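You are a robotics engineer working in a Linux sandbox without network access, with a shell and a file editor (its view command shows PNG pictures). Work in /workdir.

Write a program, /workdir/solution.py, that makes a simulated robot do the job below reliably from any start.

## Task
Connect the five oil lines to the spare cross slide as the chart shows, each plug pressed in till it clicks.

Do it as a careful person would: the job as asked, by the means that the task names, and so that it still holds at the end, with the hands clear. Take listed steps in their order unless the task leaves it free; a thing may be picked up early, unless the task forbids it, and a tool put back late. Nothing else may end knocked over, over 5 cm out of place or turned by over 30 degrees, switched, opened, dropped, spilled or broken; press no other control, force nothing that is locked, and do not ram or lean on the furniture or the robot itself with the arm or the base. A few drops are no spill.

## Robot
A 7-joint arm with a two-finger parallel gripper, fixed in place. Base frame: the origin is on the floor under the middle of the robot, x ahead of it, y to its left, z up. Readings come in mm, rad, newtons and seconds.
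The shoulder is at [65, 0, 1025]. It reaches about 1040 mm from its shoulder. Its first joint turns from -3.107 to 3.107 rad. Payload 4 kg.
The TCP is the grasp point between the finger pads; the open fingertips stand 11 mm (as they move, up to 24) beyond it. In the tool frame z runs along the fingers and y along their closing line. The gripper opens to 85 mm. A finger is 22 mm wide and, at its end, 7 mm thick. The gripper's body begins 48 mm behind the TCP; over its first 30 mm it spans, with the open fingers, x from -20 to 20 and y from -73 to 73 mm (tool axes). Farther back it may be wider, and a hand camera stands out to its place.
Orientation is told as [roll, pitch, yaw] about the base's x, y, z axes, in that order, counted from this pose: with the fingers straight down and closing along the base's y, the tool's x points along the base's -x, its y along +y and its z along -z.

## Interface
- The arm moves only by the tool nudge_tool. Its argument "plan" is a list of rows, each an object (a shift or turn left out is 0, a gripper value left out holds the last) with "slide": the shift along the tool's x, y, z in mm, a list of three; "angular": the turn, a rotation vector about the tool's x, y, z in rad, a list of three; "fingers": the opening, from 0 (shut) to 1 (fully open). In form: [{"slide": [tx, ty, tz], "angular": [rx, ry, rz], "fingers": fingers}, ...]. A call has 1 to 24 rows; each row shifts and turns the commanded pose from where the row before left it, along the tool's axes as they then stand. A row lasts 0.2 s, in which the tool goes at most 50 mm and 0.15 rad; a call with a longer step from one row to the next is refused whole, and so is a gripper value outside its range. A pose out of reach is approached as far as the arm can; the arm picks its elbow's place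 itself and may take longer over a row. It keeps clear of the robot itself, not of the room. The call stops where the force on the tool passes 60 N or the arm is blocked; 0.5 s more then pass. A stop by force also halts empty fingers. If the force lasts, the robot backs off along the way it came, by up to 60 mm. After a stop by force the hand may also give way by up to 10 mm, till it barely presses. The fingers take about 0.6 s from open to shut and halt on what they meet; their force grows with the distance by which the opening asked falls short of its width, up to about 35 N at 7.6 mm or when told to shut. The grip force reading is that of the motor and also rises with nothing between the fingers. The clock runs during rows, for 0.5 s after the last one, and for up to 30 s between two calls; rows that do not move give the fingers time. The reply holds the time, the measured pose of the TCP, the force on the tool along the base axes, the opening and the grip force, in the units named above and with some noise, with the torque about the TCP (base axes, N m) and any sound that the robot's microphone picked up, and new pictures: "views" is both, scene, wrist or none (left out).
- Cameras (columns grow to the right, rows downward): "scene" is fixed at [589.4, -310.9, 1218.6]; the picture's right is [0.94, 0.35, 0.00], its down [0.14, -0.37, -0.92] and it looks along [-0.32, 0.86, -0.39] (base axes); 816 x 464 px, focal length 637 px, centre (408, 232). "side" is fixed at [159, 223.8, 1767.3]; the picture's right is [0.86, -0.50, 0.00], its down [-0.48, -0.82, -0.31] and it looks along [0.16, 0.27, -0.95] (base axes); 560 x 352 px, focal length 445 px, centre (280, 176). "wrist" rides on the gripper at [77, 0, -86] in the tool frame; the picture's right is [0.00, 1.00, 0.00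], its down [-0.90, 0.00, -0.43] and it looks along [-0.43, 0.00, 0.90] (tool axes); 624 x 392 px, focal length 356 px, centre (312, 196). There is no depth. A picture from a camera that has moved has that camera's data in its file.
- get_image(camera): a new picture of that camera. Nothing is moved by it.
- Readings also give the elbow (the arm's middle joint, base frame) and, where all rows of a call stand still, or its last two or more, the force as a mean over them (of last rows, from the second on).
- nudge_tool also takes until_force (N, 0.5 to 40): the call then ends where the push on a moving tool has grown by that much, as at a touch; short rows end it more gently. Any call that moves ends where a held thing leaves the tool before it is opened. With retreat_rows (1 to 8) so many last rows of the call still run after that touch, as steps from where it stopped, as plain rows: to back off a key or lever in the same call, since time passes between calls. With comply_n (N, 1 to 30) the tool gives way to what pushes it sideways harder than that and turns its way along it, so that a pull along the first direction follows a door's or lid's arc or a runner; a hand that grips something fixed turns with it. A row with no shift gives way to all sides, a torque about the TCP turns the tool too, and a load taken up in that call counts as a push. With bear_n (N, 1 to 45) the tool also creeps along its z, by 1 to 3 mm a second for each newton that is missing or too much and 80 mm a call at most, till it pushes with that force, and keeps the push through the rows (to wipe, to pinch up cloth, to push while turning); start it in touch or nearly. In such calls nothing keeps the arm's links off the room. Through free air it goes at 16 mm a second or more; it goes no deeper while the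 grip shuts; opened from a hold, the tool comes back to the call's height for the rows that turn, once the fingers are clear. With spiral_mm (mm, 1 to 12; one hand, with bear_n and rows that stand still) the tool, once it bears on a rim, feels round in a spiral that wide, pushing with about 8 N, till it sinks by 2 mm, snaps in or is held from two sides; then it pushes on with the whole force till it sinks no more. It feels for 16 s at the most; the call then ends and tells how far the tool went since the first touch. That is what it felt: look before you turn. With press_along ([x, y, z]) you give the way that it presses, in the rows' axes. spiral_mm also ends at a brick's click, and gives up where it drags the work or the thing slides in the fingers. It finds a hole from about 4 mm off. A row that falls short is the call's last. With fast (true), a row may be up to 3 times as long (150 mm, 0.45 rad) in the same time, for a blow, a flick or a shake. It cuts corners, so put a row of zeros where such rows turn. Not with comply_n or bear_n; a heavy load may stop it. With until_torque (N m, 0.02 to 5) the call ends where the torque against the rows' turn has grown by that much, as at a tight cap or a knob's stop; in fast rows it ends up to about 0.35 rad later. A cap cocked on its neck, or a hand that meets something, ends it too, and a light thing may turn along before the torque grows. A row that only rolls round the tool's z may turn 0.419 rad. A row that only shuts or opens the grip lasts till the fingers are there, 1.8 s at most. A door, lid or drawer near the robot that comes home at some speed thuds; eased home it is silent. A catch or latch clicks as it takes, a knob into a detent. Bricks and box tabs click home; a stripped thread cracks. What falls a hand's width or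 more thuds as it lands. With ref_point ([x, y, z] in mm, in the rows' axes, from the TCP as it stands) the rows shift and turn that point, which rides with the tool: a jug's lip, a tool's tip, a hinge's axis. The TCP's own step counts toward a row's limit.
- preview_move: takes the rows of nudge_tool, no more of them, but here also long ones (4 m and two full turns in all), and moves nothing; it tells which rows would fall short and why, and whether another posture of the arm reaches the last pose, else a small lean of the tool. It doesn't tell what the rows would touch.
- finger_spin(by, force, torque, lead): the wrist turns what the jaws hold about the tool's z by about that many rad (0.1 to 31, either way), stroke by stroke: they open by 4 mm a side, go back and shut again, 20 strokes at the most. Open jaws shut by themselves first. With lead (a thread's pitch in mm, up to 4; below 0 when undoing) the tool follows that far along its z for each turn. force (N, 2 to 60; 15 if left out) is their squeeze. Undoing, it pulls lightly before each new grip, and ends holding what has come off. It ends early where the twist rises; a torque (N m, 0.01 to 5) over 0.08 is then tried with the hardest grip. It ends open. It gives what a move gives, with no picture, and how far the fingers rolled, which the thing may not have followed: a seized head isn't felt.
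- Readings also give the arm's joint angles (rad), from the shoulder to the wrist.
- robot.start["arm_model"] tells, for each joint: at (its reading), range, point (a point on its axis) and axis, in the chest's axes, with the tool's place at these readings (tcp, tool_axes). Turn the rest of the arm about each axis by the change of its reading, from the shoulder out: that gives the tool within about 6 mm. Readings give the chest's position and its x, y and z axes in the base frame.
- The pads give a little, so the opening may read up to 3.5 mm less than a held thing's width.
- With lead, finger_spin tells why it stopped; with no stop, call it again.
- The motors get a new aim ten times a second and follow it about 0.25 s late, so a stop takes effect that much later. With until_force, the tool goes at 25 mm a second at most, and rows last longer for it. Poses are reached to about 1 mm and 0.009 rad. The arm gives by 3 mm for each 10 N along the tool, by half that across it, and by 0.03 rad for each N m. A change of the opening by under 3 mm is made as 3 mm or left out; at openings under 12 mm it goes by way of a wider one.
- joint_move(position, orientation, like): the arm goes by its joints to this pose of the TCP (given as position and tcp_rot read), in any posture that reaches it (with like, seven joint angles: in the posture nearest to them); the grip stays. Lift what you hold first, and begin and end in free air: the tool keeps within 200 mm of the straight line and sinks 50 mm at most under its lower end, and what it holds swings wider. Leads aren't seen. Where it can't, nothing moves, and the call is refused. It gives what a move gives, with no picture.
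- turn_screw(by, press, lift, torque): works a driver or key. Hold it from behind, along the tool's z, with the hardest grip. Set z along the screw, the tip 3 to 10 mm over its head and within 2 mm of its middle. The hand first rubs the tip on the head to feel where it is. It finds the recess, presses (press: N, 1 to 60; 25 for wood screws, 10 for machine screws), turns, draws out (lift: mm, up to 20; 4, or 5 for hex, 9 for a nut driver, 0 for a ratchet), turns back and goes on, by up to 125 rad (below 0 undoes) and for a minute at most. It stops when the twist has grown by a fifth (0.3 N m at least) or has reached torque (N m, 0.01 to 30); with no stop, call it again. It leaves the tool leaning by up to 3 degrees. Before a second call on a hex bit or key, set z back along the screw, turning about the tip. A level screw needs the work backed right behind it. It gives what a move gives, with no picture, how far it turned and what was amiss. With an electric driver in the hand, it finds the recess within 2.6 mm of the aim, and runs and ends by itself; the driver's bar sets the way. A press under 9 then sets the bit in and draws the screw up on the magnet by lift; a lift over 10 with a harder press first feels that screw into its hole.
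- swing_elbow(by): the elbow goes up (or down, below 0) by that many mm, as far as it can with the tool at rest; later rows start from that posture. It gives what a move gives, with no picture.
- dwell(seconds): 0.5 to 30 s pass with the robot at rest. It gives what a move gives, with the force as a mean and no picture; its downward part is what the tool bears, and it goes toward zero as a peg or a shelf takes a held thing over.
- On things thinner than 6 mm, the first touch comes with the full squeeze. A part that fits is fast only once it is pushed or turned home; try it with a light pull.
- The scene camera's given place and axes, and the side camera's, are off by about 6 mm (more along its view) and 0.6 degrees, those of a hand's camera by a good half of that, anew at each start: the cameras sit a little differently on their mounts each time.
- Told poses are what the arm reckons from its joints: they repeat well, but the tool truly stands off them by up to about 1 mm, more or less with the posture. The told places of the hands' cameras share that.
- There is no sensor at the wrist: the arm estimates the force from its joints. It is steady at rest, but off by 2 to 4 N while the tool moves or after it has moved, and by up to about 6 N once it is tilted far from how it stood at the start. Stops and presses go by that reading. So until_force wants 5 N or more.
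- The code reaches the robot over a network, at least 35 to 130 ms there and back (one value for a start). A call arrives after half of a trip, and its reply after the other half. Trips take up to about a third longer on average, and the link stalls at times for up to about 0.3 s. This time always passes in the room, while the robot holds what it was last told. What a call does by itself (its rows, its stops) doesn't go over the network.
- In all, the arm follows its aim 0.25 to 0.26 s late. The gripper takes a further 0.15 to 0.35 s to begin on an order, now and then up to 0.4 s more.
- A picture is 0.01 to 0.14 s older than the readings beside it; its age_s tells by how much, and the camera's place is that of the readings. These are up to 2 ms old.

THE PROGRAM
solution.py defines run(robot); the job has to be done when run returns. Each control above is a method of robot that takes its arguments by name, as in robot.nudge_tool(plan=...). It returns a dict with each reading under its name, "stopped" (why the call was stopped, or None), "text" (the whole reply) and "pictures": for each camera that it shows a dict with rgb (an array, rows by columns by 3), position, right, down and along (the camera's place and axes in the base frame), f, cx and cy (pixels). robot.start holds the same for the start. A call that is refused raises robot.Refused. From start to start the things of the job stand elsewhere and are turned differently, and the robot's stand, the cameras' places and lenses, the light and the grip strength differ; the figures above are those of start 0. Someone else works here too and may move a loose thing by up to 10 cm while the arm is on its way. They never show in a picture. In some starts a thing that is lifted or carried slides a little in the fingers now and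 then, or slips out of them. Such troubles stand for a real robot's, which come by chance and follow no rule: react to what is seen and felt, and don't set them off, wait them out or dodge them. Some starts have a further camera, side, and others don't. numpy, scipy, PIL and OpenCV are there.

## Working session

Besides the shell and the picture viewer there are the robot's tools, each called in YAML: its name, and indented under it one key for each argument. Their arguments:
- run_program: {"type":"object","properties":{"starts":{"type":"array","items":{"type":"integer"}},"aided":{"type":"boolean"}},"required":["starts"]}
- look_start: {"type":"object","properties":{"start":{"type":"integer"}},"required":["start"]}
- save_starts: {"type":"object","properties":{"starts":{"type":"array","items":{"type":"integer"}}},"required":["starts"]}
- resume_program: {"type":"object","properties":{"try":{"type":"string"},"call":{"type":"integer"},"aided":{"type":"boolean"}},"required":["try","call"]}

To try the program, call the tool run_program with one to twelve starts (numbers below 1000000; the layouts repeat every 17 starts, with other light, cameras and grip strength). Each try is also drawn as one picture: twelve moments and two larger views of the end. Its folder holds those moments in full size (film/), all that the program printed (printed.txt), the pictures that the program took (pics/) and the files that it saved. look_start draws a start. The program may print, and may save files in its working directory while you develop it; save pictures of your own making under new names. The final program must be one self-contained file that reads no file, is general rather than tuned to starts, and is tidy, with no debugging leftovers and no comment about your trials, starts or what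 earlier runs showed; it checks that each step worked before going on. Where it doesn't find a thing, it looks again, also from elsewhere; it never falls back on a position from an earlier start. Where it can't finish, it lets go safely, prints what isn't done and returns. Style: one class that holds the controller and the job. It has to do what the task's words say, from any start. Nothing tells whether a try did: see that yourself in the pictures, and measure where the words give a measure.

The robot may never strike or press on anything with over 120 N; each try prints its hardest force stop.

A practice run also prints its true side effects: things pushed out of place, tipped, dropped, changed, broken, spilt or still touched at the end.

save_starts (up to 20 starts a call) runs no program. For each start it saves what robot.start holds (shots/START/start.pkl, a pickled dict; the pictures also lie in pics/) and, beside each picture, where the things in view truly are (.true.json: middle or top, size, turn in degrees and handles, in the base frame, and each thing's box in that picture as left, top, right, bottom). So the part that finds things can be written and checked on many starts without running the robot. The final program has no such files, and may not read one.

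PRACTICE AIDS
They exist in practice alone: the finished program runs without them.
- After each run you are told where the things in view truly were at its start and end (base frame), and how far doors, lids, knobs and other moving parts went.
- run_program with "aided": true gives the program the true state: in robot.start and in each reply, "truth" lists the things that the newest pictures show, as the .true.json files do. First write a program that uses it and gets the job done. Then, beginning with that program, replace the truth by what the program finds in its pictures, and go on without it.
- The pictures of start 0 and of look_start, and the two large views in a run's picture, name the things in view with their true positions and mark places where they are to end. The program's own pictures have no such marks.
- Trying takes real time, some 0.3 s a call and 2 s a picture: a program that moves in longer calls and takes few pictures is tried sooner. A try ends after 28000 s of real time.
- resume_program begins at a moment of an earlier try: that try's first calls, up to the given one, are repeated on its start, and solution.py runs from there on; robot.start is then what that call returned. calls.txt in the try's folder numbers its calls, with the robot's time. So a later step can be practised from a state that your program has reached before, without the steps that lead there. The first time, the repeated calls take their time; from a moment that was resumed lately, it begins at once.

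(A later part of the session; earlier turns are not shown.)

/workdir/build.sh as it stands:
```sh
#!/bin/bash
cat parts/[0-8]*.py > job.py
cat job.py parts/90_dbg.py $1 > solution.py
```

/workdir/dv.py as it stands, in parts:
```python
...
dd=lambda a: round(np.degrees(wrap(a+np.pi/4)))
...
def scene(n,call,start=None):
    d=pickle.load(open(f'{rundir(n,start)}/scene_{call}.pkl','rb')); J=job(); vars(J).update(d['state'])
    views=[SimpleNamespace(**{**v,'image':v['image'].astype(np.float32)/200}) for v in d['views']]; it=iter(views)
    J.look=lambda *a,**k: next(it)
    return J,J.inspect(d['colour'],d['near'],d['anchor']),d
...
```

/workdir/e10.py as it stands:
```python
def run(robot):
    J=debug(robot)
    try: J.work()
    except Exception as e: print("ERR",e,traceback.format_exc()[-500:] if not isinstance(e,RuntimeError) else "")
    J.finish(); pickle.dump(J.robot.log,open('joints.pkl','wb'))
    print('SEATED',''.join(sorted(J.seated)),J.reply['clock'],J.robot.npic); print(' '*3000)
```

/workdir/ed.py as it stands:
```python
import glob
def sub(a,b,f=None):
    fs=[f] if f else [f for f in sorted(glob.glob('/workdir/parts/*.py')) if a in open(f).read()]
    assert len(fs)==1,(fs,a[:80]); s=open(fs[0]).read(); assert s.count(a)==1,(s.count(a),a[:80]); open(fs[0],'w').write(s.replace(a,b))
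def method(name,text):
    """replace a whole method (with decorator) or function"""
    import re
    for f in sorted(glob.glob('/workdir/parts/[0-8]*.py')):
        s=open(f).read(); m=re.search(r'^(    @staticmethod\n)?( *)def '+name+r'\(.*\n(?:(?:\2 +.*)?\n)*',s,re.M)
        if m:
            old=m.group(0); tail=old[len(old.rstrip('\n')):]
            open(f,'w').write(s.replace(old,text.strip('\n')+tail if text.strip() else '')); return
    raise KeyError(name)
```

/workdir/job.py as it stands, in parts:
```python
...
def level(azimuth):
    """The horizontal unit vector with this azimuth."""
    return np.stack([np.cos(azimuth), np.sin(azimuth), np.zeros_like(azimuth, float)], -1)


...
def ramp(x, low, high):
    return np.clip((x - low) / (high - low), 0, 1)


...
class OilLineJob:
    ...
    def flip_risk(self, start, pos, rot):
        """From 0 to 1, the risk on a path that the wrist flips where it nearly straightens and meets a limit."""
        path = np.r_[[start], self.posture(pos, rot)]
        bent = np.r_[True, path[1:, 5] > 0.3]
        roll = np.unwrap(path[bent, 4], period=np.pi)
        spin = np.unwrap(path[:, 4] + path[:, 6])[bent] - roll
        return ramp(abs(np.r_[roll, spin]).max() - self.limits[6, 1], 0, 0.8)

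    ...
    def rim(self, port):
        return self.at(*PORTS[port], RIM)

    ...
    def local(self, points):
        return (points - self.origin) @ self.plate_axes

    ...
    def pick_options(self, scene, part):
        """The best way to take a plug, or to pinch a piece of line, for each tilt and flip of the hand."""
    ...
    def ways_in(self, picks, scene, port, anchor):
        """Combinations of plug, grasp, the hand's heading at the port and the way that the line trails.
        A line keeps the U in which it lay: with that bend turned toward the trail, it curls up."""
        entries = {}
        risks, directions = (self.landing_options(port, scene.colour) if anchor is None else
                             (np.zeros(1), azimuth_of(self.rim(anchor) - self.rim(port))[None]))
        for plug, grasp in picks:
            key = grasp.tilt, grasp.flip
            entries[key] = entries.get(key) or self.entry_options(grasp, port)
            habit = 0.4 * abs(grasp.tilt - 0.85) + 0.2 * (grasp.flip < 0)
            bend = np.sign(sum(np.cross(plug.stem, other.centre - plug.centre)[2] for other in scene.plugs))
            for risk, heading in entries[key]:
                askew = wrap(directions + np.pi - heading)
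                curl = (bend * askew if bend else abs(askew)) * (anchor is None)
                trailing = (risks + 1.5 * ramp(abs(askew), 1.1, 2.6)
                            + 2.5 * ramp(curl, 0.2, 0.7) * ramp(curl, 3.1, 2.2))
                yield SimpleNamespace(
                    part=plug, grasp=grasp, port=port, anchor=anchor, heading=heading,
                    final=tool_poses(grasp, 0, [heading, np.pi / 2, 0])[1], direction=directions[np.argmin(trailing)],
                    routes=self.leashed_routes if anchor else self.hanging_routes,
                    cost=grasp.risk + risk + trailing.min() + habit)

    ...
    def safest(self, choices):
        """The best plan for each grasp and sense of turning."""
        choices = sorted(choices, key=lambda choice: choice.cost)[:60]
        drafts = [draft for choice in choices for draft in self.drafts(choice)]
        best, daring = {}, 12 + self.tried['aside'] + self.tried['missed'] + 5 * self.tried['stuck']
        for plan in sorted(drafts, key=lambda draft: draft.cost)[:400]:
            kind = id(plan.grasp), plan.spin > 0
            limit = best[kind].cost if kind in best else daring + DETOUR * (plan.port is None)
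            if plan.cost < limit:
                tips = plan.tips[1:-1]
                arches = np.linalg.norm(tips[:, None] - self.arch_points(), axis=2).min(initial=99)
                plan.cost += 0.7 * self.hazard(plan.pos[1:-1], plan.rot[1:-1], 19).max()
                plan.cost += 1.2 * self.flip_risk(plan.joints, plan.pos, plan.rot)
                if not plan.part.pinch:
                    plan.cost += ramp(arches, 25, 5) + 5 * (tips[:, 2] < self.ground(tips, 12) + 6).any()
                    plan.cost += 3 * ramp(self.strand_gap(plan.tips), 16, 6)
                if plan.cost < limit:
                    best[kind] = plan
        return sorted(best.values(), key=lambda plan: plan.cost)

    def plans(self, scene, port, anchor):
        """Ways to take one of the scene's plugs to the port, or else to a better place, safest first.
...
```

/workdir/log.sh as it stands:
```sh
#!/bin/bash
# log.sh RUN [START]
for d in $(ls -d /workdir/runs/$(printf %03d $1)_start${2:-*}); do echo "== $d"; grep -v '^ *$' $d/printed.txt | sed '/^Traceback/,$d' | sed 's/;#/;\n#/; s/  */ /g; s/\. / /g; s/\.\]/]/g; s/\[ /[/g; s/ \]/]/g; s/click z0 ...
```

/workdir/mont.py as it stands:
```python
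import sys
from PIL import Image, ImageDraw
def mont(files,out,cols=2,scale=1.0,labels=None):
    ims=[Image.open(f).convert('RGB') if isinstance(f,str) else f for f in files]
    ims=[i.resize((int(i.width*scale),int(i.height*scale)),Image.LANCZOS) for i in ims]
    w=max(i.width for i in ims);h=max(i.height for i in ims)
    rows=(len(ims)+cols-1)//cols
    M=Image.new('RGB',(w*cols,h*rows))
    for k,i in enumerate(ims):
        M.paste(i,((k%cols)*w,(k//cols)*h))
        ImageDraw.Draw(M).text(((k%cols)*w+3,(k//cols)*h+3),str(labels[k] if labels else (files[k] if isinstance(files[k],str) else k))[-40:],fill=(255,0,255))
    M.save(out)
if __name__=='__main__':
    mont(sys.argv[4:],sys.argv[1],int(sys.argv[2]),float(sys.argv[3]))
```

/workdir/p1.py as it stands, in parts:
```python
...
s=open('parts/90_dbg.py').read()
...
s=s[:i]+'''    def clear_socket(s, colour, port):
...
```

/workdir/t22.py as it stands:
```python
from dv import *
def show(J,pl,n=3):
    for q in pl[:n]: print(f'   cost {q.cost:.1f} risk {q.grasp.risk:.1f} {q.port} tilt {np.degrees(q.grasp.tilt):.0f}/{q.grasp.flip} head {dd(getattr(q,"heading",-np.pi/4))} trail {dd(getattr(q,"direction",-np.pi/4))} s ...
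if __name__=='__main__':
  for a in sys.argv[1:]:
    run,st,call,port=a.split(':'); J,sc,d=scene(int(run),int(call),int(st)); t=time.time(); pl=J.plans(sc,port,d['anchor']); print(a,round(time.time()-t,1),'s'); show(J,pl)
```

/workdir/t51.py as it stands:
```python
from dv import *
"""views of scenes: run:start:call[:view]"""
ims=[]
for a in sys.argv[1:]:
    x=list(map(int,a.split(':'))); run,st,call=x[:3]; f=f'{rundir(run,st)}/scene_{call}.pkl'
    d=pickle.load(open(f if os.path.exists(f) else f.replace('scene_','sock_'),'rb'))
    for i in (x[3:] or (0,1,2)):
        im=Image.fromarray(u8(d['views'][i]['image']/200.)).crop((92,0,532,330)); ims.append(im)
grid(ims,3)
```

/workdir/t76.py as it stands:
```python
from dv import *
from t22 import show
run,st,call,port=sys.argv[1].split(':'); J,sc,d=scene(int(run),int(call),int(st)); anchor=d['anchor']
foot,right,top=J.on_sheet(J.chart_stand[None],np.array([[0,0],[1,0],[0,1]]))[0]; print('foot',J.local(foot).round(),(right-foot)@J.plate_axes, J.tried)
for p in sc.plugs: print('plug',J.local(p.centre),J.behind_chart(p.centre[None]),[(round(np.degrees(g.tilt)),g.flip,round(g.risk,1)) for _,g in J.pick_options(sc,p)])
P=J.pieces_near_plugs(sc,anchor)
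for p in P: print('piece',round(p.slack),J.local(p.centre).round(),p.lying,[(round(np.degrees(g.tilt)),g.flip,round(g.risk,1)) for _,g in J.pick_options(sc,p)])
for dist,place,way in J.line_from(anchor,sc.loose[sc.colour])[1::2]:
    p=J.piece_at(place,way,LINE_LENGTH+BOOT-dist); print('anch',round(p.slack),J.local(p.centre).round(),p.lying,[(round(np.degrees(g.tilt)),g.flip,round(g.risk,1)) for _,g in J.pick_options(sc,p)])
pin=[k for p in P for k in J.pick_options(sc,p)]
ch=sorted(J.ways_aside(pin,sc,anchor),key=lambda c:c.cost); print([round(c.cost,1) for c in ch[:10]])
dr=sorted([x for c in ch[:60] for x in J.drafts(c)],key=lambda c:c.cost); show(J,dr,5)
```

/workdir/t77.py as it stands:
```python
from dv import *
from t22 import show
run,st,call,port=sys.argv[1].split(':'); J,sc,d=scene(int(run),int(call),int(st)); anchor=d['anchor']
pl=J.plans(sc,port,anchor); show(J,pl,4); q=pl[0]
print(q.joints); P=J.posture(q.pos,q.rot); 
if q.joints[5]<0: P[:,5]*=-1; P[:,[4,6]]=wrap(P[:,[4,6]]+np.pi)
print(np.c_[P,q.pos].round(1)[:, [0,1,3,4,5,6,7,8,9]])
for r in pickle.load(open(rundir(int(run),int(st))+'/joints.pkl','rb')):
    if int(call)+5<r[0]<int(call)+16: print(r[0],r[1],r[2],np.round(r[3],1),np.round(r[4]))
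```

```bash
cd /workdir && python t77.py 43:184:509:B | cut -c1-90;  python t77.py 43:186:714:B | cut -c1-90
```

```text
   cost 7.8 risk 0.4 B tilt 45/-1 head -105 trail 180 spin 156 top 361
   cost 8.2 risk 0.4 B tilt 55/-1 head -105 trail 180 spin 156 top 335
   cost 9.2 risk 0.4 B tilt 35/1 head -165 trail -165 spin 109 top 362
   cost 9.8 risk 0.4 B tilt 45/-1 head -150 trail -165 spin 124 top 340
[ 0.2   0.97  0.    1.67 -1.82  0.51 -0.72]
[[   0.2    0.9    1.7   -1.7    0.5   -0.9  678.8  276.5  802.1]
 [   0.2    0.7    1.7   -1.6    0.4   -0.1  672.7  258.9  861.5]
 [   0.2    0.6    1.8   -1.4    0.3    0.5  667.8  238.9  919.3]
 [   0.2    0.5    1.8   -1.     0.3    1.   665.3  217.   977.8]
 [   0.2    0.4    1.7   -0.5    0.3    1.4  664.8  195.4 1038.6]
 [   0.2    0.3    1.7   -0.2    0.4    1.9  664.7  176.2 1101.3]
 [   0.3    0.2    1.8   -0.3    0.4    1.9  593.9  206.5 1097.9]
 [   0.4    0.     2.    -0.3    0.3    1.8  523.2  236.8 1094.4]
 [   0.7    0.     2.    -0.2    0.4    1.5  438.7  324.  1088.5]
 [   0.9    0.     2.    -0.2    0.4    1.3  354.4  411.4 1081.9]
 [   1.1    0.1    2.    -0.3    0.3    1.1  269.9  499.  1074.8]
 [   1.2    0.4    1.6   -0.1    0.4    0.8  268.1  624.3 1073.7]
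 [   1.3    0.6    1.2   -0.1    0.5    0.7  266.3  749.6 1072.5]
 [   1.3    0.8    1.3    0.3    0.3    0.4  265.8  748.9  943.1]
 [   1.3    0.7    1.5    0.7    0.2   -0.2  316.8  691.2  911. ]
 [   1.2    0.8    1.6    1.2    0.3   -0.9  367.8  633.9  878.5]
 [   1.2    0.8    1.7    1.6    0.4   -2.   419.8  568.1  852.3]
 [   1.2    0.8    1.8    1.7    0.4   -2.3  437.2  545.6  840.9]]
515 nudge_tool 3 [ 0.5  0.9  0.6  1.8 -1.9  0.9 -0.9] [658. 252. 799.]
516 nudge_tool 9 [ 0.6  1.   0.6  1.7 -2.   0.9 -0.9] [677. 277. 767.]
517 nudge_tool 1 [ 0.6  1.   0.6  1.7 -2.   0.9 -0.9] [678. 277. 767.]
518 nudge_tool 16 [ 0.7  0.8  0.8  1.8 -1.7  0.9  0.2] [669. 248. 895.]
519 nudge_tool 16 [ 0.9  0.6  1.1  1.8 -1.4  0.8  1.5] [ 665.  210. 1000.]
520 nudge_tool 16 [ 1.1  0.4  1.1  1.7 -1.   0.7  2.5] [ 648.  185. 1101.]
521 nudge_tool 8 [ 2.   0.1  1.6  2.  -0.6  0.4  2.1] [ 509.  252. 1093.]
522 swing_elbow 0 [ 2.   0.1  1.6  2.  -0.6  0.4  2.1] [ 509.  251. 1094.]
523 nudge_tool 8 [ 2.4  0.2  1.8  2.  -0.7  0.5  1.9] [ 396.  367. 1084.]
524 swing_elbow 0 [ 2.7  0.1  2.   2.  -0.5  0.4  1.7] [ 395.  367. 1084.]
   cost 7.8 risk 0.5 B tilt 45/-1 head -120 trail 180 spin 173 top 340
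   cost 8.1 risk 0.5 B tilt 65/1 head 180 trail 180 spin 113 top 391
   cost 8.3 risk 0.7 B tilt 65/1 head 180 trail 180 spin 112 top 391
   cost 8.9 risk 0.5 B tilt 65/-1 head -165 trail 180 spin 128 top 352
[ 0.1   0.89  0.    1.99 -2.74  0.54 -0.15]
[[   0.1    0.8    2.    -2.7    0.5   -0.2  670.6  122.8  802.3]
 [   0.1    0.6    2.    -2.2    0.2   -0.2  644.9  122.5  872.2]
 [   0.2    0.4    1.9   -0.3    0.3   -1.5  618.7  121.1  941.2]
 [   0.2    0.3    1.8   -0.     0.6   -1.2  592.4  118.2 1010.2]
 [   0.2    0.2    1.6    0.     0.9   -0.7  566.7  114.  1079.6]
 [   0.3    0.1    1.7    0.     0.9   -0.3  511.9  115.3 1078. ]
 [   0.3   -0.     1.9   -0.     0.9    0.1  457.8  116.5 1076.6]
 [   0.5   -0.1    1.9   -0.     0.9    0.1  381.3  192.7 1077. ]
 [   0.8   -0.1    1.9   -0.     1.     0.1  305.2  269.1 1077. ]
 [   1.1   -0.1    1.9   -0.     0.9    0.   229.2  345.7 1076.6]
 [   1.2    0.1    1.7   -0.     0.9    0.2  240.1  428.1 1077.8]
 [   1.2    0.3    1.5   -0.     1.     0.5  250.9  510.8 1079. ]
 [   1.2    0.5    1.2   -0.     1.1    0.7  261.8  593.7 1080.3]
 [   1.3    0.5    1.4    0.1    0.9    0.6  257.4  597.3 1014.5]
 [   1.3    0.6    1.5    0.2    0.7    0.5  253.1  600.9  948.7]
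 [   1.3    0.6    1.7    0.5    0.6    0.   305.4  545.   915.5]
 [   1.2    0.6    1.8    1.     0.4   -0.7  358.   489.5  881.6]
 [   1.2    0.6    1.9    1.3    0.5   -1.5  386.5  459.3  867.3]
 [   1.2    0.6    2.     1.6    0.5   -2.2  415.7  429.8  853.1]
 [   1.1    0.7    2.1    1.8    0.6   -2.6  435.8  409.7  841.1]]
720 nudge_tool 3 [-0.   0.8 -0.1  2.1 -2.7  0.5 -0.1] [642. 107. 799.]
721 nudge_tool 10 [-0.   0.9 -0.1  2.  -2.7  0.5 -0.1] [672. 123. 766.]
722 nudge_tool 1 [-0.   0.9 -0.1  2.  -2.7  0.5 -0.1] [672. 123. 767.]
723 nudge_tool 16 [-0.3  0.5 -0.7  1.9 -2.2 -0.4  0.5] [618. 122. 941.]
724 nudge_tool 16 [-0.7  0.5 -1.5  1.6 -2.4 -1.1  2. ] [ 538.  116. 1078.]
725 nudge_tool 16 [-0.7  0.4 -2.   1.9 -2.5 -1.1  2.5] [ 305.  272. 1075.]
726 nudge_tool 16 [ 0.6  1.  -1.7  1.2 -1.9 -1.6  3.1] [ 262.  576. 1077.]
727 nudge_tool 16 [ 0.7  1.2 -2.   1.2 -1.6 -1.8  3.1] [ 264.  586. 1076.]
728 nudge_tool 16 [ 0.7  1.2 -2.   1.2 -1.6 -1.8  3.1] [ 264.  586. 1076.]
729 nudge_tool 16 [ 0.7  1.1 -2.   1.2 -1.6 -1.8  3.1] [ 268.  581. 1072.]
```

```bash
cd /workdir && python t51.py 43:178:805:0 43:178:835:0 43:178:866:0 43:178:937:0 43:182:1101:0 43:182:1130:0; python t76.py 43:182:1130:1 | sed 's/np.float64//g' | cut -c1-250 | head -4; cat >> t76.py <<'E'
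picks=[k for p in sc.plugs for k in J.pick_options(sc,p)]
ch=sorted(J.ways_in(picks,sc,port,anchor),key=lambda c:c.cost); print('in',[(round(float(c.cost),1),round(np.degrees(c.grasp.tilt)),c.grasp.flip,dd(c.heading)) for c in ch[:8]]); show(J,J.safest(ch),4)
E
for a in 43:182:1130:1 43:182:1160:1 43:178:835:1; do python t76.py $a | sed 's/np.float64//g' | cut -c1-250 | grep -A4 '^plug\|^in' | grep -v piece; done
```

```text
foot [ 72. 268.   0.] [0.98 0.22 0.  ] Counter({'aside': 1, 'snagged': 0})
plug [-241.67  129.54    8.  ] [-inf] []
piece 37 [-207.  143.    3.] True [(65, 1, (3.4)), (65, -1, (8.0)), (85, 1, (10.8)), (85, -1, (11.1)), (125, 1, (1.3)), (125, -1, (1.4))]
piece 53 [-193.  148.    3.] True [(65, 1, (3.2)), (85, 1, (8.6)), (85, -1, (8.7)), (125, 1, (1.5)), (125, -1, (1.7))]
plug [-241.67  129.54    8.  ] [-inf] []
--
in []
plug [-236.63  178.95    8.  ] [-inf] []
--
in []
plug [-169.16  135.85    8.  ] [-38.51] []
--
in []
```

View /workdir/tmp/m1.png

```text
The path /workdir/tmp/m1.png does not exist. Please provide a valid path.
```

```bash
cd /workdir && python t51.py 43:178:805:0 43:178:835:0 43:178:866:0 43:178:904:0 43:178:937:0 43:182:1130:0; W=250 ./log.sh 43 178 | sed -n '/# 799/,/# 929/p'
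```

```text
# 799 t=1311 red->1
 805 saw [-175 152 8] h-151 d0 s0.78 true [-51 129 62] [-176 149 10]
 813 pick ok #0 cost 12.8 risk 3.2 ASIDE PINCH 0 [-175 152 8]>[-236 81 9] tilt 125/1 head 0 trail -165 spin -7 top 71 open 16.8
# 829 t=1401 red->1
 835 saw [-169 136 8] h-141 d0 s0.83 true [-52 129 62] [-170 132 10]
 swing [1.7 0.7 0.3 0.9 0.4 1.5 1.6]
 swing [1.7 0.9 0.2 1.2 0.5 1.1 1.2]
 845 pick ok #0 cost 12.8 risk 0.4 ASIDE PINCH 0 [-169 136 8]>[-236 81 9] tilt 125/-1 head 0 trail -165 spin -24 top 55 open 18.3
# 860 t=1484 red->1
 866 saw [-182 131 8] h-143 d0 s0.84 true [-52 129 62] [-183 128 10]
 swing [1.7 0.8 0.4 0.8 0.3 1.6 1.6]
 swing [1.7 1 0.2 1.2 0.5 1.2 1.2]
 swing [1.6 1 0.2 1.2 0.5 1 1.2]
 877 pick ok #0 cost 15.4 risk 0.3 ASIDE PINCH 0 [-182 131 8]>[-236 81 9] tilt 125/-1 head 0 trail -165 spin -22 top 55 open 18.3
 swing [1.6 1.1 0.2 1.2 0.5 0.9 1.2]
 swing [1.6 1.1 0.2 1 0.4 1.3 1.1]
 swing [1.7 1.2 0.2 0.8 0.3 1.4 1]
 swing [1.7 1.2 0.2 0.8 0.3 1.4 1]
# 896 t=1568 red->1
 904 saw [-182 130 8] h-143 d-0 s0.83 true [-52 129 62] [-184 127 10]
 912 pick ok #0 cost 18.9 risk 1.7 ASIDE PINCH 0 [-182 130 8]>[-242 130 9] tilt 85/1 head 0 trail -180 spin -65 top 63 open 18.3
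# 929 t=1648 red->1
```

View /workdir/tmp/m1.png

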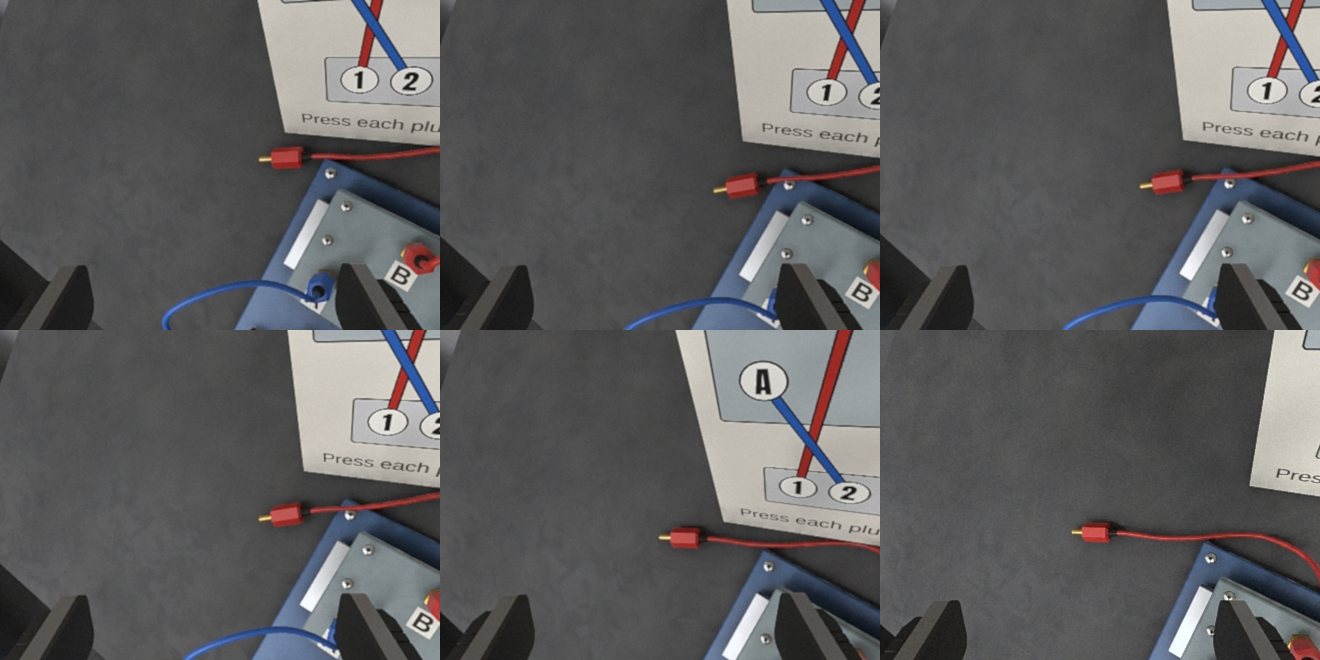

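```bash
cd /workdir && cat > t84.py <<'E'
import re,glob,collections
import numpy as np
T=collections.defaultdict(list)
for d in sorted(glob.glob('runs/03[3-5]_*')+glob.glob('runs/04[13]_*')):
    t=re.sub(r' +',' ',open(d+'/printed.txt').read()); B=[b for b in re.split(r'(?=# \d+ t=)',t) if re.match(r'# \d+ t=',b)]
    for first,second in ('B1','A2','E3','D4','5C'):
        f=[b for b in B if re.match(r'# \d+ t=\d+ \w+->'+first,b)]; s=[b for b in B if re.match(r'# \d+ t=\d+ \w+->'+second,b)]
        if not f or not s: continue
        m=re.search(r'tilt (\d+)/(-?1) head (-?\d+) trail (-?\d+)',f[-1]); w=re.search(r'saw \[ ?(-?\d+)\.? (-?\d+)\.? (\d+)\.? ?\] h(-?\d+)',s[0]); c=re.search(r'cost (\S+)',s[0])
        if not m: continue
        ask=(int(m[4])+180-int(m[3])+180)%360-180
        T[first].append((ask,int(m[4]),int(m[2]),len(s),w and (int(w[1]),int(w[2]),int(w[4])),d[5:]))
for k in T:
    print(k); G=collections.defaultdict(list)
    for r in T[k]: G[(round(r[0]/30)*30,r[2])].append(r)
    for g in sorted(G):
        R=G[g]; P=np.array([r[4][:2] for r in R if r[4]])
        print('  askew,flip',g,'n',len(R),'attempts',''.join(str(min(r[3],9)) for r in R),'trail',sorted(set(r[1] for r in R)),'land',np.median(P,0) if len(P) else '')
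E
python t84.py
```

```text
B
  askew,flip (-180, 1) n 7 attempts 1111121 trail [-180, -165, 165, 180] land [-165.   77.]
  askew,flip (-30, 1) n 1 attempts 1 trail [165] land [-220.  203.]
  askew,flip (0, -1) n 2 attempts 11 trail [-165] land [-237.  108.]
  askew,flip (0, 1) n 10 attempts 8111913112 trail [-180, -165, 45, 180] land [-255.5  101.5]
  askew,flip (60, -1) n 3 attempts 211 trail [135, 150] land [-174.  240.]
  askew,flip (90, -1) n 12 attempts 211112351351 trail [150, 165] land [-174.  219.]
  askew,flip (120, -1) n 15 attempts 921111219412625 trail [-180, -165, 165, 180] land [-165.  163.]
  askew,flip (180, -1) n 4 attempts 2121 trail [-165, 180] land [-172.5  104. ]
A
  askew,flip (-180, 1) n 5 attempts 11121 trail [-180, 165, 180] land [-180.   31.]
  askew,flip (-60, 1) n 1 attempts 1 trail [180] land [-287.   72.]
  askew,flip (0, -1) n 5 attempts 11111 trail [135, 150, 165] land [-262.  136.]
  askew,flip (0, 1) n 1 attempts 2 trail [165] land [-266.  145.]
  askew,flip (30, -1) n 2 attempts 11 trail [165, 180] land [-317.  103.]
  askew,flip (30, 1) n 2 attempts 11 trail [135, 150] land [-239.5  210.5]
  askew,flip (60, -1) n 15 attempts 112112111111111 trail [-180, 165, 180] land [-307.   88.]
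  askew,flip (60, 1) n 8 attempts 13211214 trail [-180, 165, 180] land [-284.   118.5]
  askew,flip (90, -1) n 6 attempts 123212 trail [-180, 135, 165, 180] land [-259.   112.5]
  askew,flip (120, -1) n 8 attempts 21111232 trail [-180, 135, 180] land [-229.5  109. ]
  askew,flip (180, -1) n 1 attempts 9 trail [180] land [-211.  127.]
E
  askew,flip (-180, -1) n 3 attempts 192 trail [0] land [228. 110.]
  askew,flip (-120, -1) n 3 attempts 213 trail [0, 30] land [142. 175.]
  askew,flip (-90, 1) n 2 attempts 23 trail [30] land [207. 231.]
  askew,flip (-60, -1) n 1 attempts 1 trail [15] land [268. 165.]
  askew,flip (-60, 1) n 4 attempts 1111 trail [15] land [264.5 130. ]
  askew,flip (0, -1) n 19 attempts 1111111111111121111 trail [0, 15, 30] land [320.  76.]
  askew,flip (0, 1) n 12 attempts 151111111111 trail [0, 30] land [303.  65.]
  askew,flip (30, -1) n 6 attempts 111111 trail [15, 30] land [300. 113.]
  askew,flip (60, -1) n 1 attempts 1 trail [45] land [236. 153.]
  askew,flip (60, 1) n 3 attempts 111 trail [15] land [279. 118.]
D
  askew,flip (0, -1) n 7 attempts 2111212 trail [0, 15] land [267. 143.]
  askew,flip (0, 1) n 31 attempts 1111911111112111111111111112111 trail [0, 15] land [284. 137.]
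  askew,flip (30, -1) n 2 attempts 21 trail [30] land [236.5 207. ]
  askew,flip (30, 1) n 9 attempts 117111111 trail [15, 30, 45] land [246. 195.]
  askew,flip (60, 1) n 5 attempts 11111 trail [15, 30, 45] land [238. 217.]
5
  askew,flip (-180, -1) n 13 attempts 2111121115111 trail [0, 15] land [254.  31.]
  askew,flip (-180, 1) n 1 attempts 1 trail [0] land [250. -11.]
  askew,flip (-150, -1) n 2 attempts 11 trail [15] land [280.  71.]
  askew,flip (-120, -1) n 24 attempts 111212111111111111192111 trail [15, 30] land [261.5  87.5]
  askew,flip (-120, 1) n 4 attempts 1111 trail [15, 30] land [247.5 126.5]
  askew,flip (-90, -1) n 8 attempts 11111213 trail [15, 30] land [257.   63.5]
  askew,flip (-60, -1) n 2 attempts 11 trail [30] land [271. 139.]
```

```bash
cd /workdir && cat > tmp/e.py <<'E'
from ed import *
sub("""        A line keeps the U in which it lay: with that bend turned toward the trail, it curls up.""","""        A line keeps the U in which it lay: with that bend turned toward the trail, it curls up.
        It first falls the way that its boot pointed, which should not be behind the plate.""")
sub("""                trailing = (risks + 1.5 * ramp(abs(askew), 1.1, 2.6)
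""","""                behind = ramp(self.local(self.rim(port) - 70 * level(heading))[1], 165, 190) * (anchor is None)
                trailing = (risks + 1.5 * ramp(abs(askew), 1.1, 2.6) + 1.3 * behind
""")
sub("plan.cost += 1.2 * self.flip_risk","plan.cost += 1.8 * self.flip_risk")
E
python tmp/e.py; ./build.sh e10.py; cat > t85.py <<'E'
from dv import *
import re
for D in sorted(glob.glob('runs/04[13]_*'))[int(sys.argv[1])::2]:
    run,st=int(D[5:8]),int(D.split('start')[1]); t=open(D+'/printed.txt').read()
    for b in re.split(r'(?=# \d+ )',t):
        m=re.match(r'# \d+ t=\d+ (\w+)->([B])',b); s=re.findall(r'(\d+) saw',b); p=re.search(r'pick ok #0 cost (\S+) risk (\S+) tilt (\S+) head (\S+) trail (\S+)',b)
        if not(m and s and p): continue
        J,sc,d=scene(run,int(s[-1]),st); q=J.plans(sc,m[2],None)[0]
        print(st,m[2],*p.groups(),'->',f'{q.cost:.1f} {q.grasp.risk:.1f} {np.degrees(q.grasp.tilt):.0f}/{q.grasp.flip}',dd(q.heading) if q.port else 'ASIDE',dd(q.direction),round(np.degrees(q.spin)),'flip',round(float(J.flip_risk(q.joints,q.pos,q.rot)),1),flush=True); break
E
python t85.py 0 > tmp/a0 & python t85.py 1 > tmp/a1; wait; sort tmp/a0 tmp/a1
```

```text
153 B 11.9 0.4 65/-1 -150 -165 -> 11.9 0.4 65/-1 -150 -165 114 flip 0.0
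154 B 5.6 0.4 35/1 165 165 -> 5.4 0.2 35/1 165 165 190 flip 0.0
156 B 7.3 0.4 45/-1 -105 -165 -> 8.1 0.4 35/1 -165 -165 82 flip 0.0
158 B 5.8 0.4 45/1 30 -165 -> 5.8 0.4 45/1 30 -165 -74 flip 0.0
160 B 8.3 0.8 45/-1 -105 -165 -> 9.6 0.7 65/1 -165 -165 115 flip 0.0
161 B 9.0 0.8 45/-1 -105 -165 -> 9.3 0.7 45/1 -180 -165 80 flip 0.0
163 B 5.1 0.7 45/-1 -120 150 -> 5.8 0.4 45/-1 -150 150 109 flip 0.0
164 B 7.1 1.0 35/1 -135 45 -> 7.2 0.9 35/1 -180 -180 173 flip 0.0
166 B 9.4 0.6 65/-1 -135 135 -> 9.9 0.7 65/-1 -150 135 137 flip 0.1
167 B 8.1 0.7 45/-1 -105 -180 -> 9.7 0.7 35/1 -165 -165 110 flip 0.0
168 B 7.8 1.4 45/-1 -105 165 -> 9.2 1.5 45/-1 15 165 -39 flip 0.1
169 B 6.3 0.4 45/-1 -120 -180 -> 6.6 0.4 35/1 -180 -180 74 flip 0.0
170 B 12.0 0.6 45/-1 -150 -165 -> 12.0 0.5 45/-1 -150 -165 -170 flip 0.0
172 B 7.8 1.2 45/-1 -120 -180 -> 8.2 1.1 45/-1 -150 -180 89 flip 0.0
173 B 7.3 0.4 45/-1 -105 -165 -> 8.1 0.4 35/1 -165 -165 85 flip 0.0
174 B 5.3 0.7 45/1 -180 -180 -> 5.3 0.7 45/1 -180 -180 57 flip 0.0
176 B 6.6 0.6 55/-1 -105 150 -> 7.9 0.6 55/-1 -105 150 162 flip 0.0
177 B 9.6 0.8 45/-1 -105 -165 -> 9.7 0.7 65/1 -165 -165 110 flip 0.0
178 B 9.1 0.9 45/-1 -105 -165 -> 9.5 0.7 45/1 -180 -165 80 flip 0.0
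179 B 7.3 0.8 45/-1 -105 165 -> 8.0 0.7 55/-1 180 165 110 flip 0.0
182 B 8.2 1.8 45/-1 -105 165 -> 9.4 0.7 75/-1 -150 165 109 flip 0.0
184 B 7.8 0.4 45/-1 -105 180 -> 9.1 0.4 45/-1 -105 180 156 flip 0.0
185 B 7.9 1.1 45/-1 -105 165 -> 8.6 0.8 45/-1 15 165 -39 flip 0.1
186 B 7.8 0.5 45/-1 -120 180 -> 8.1 0.5 65/1 180 180 113 flip 0.0
```

```bash
cd /workdir && ./build.sh e10.py && rm -rf parts_044 && cp -r parts parts_044
```

```text
(no output)
```

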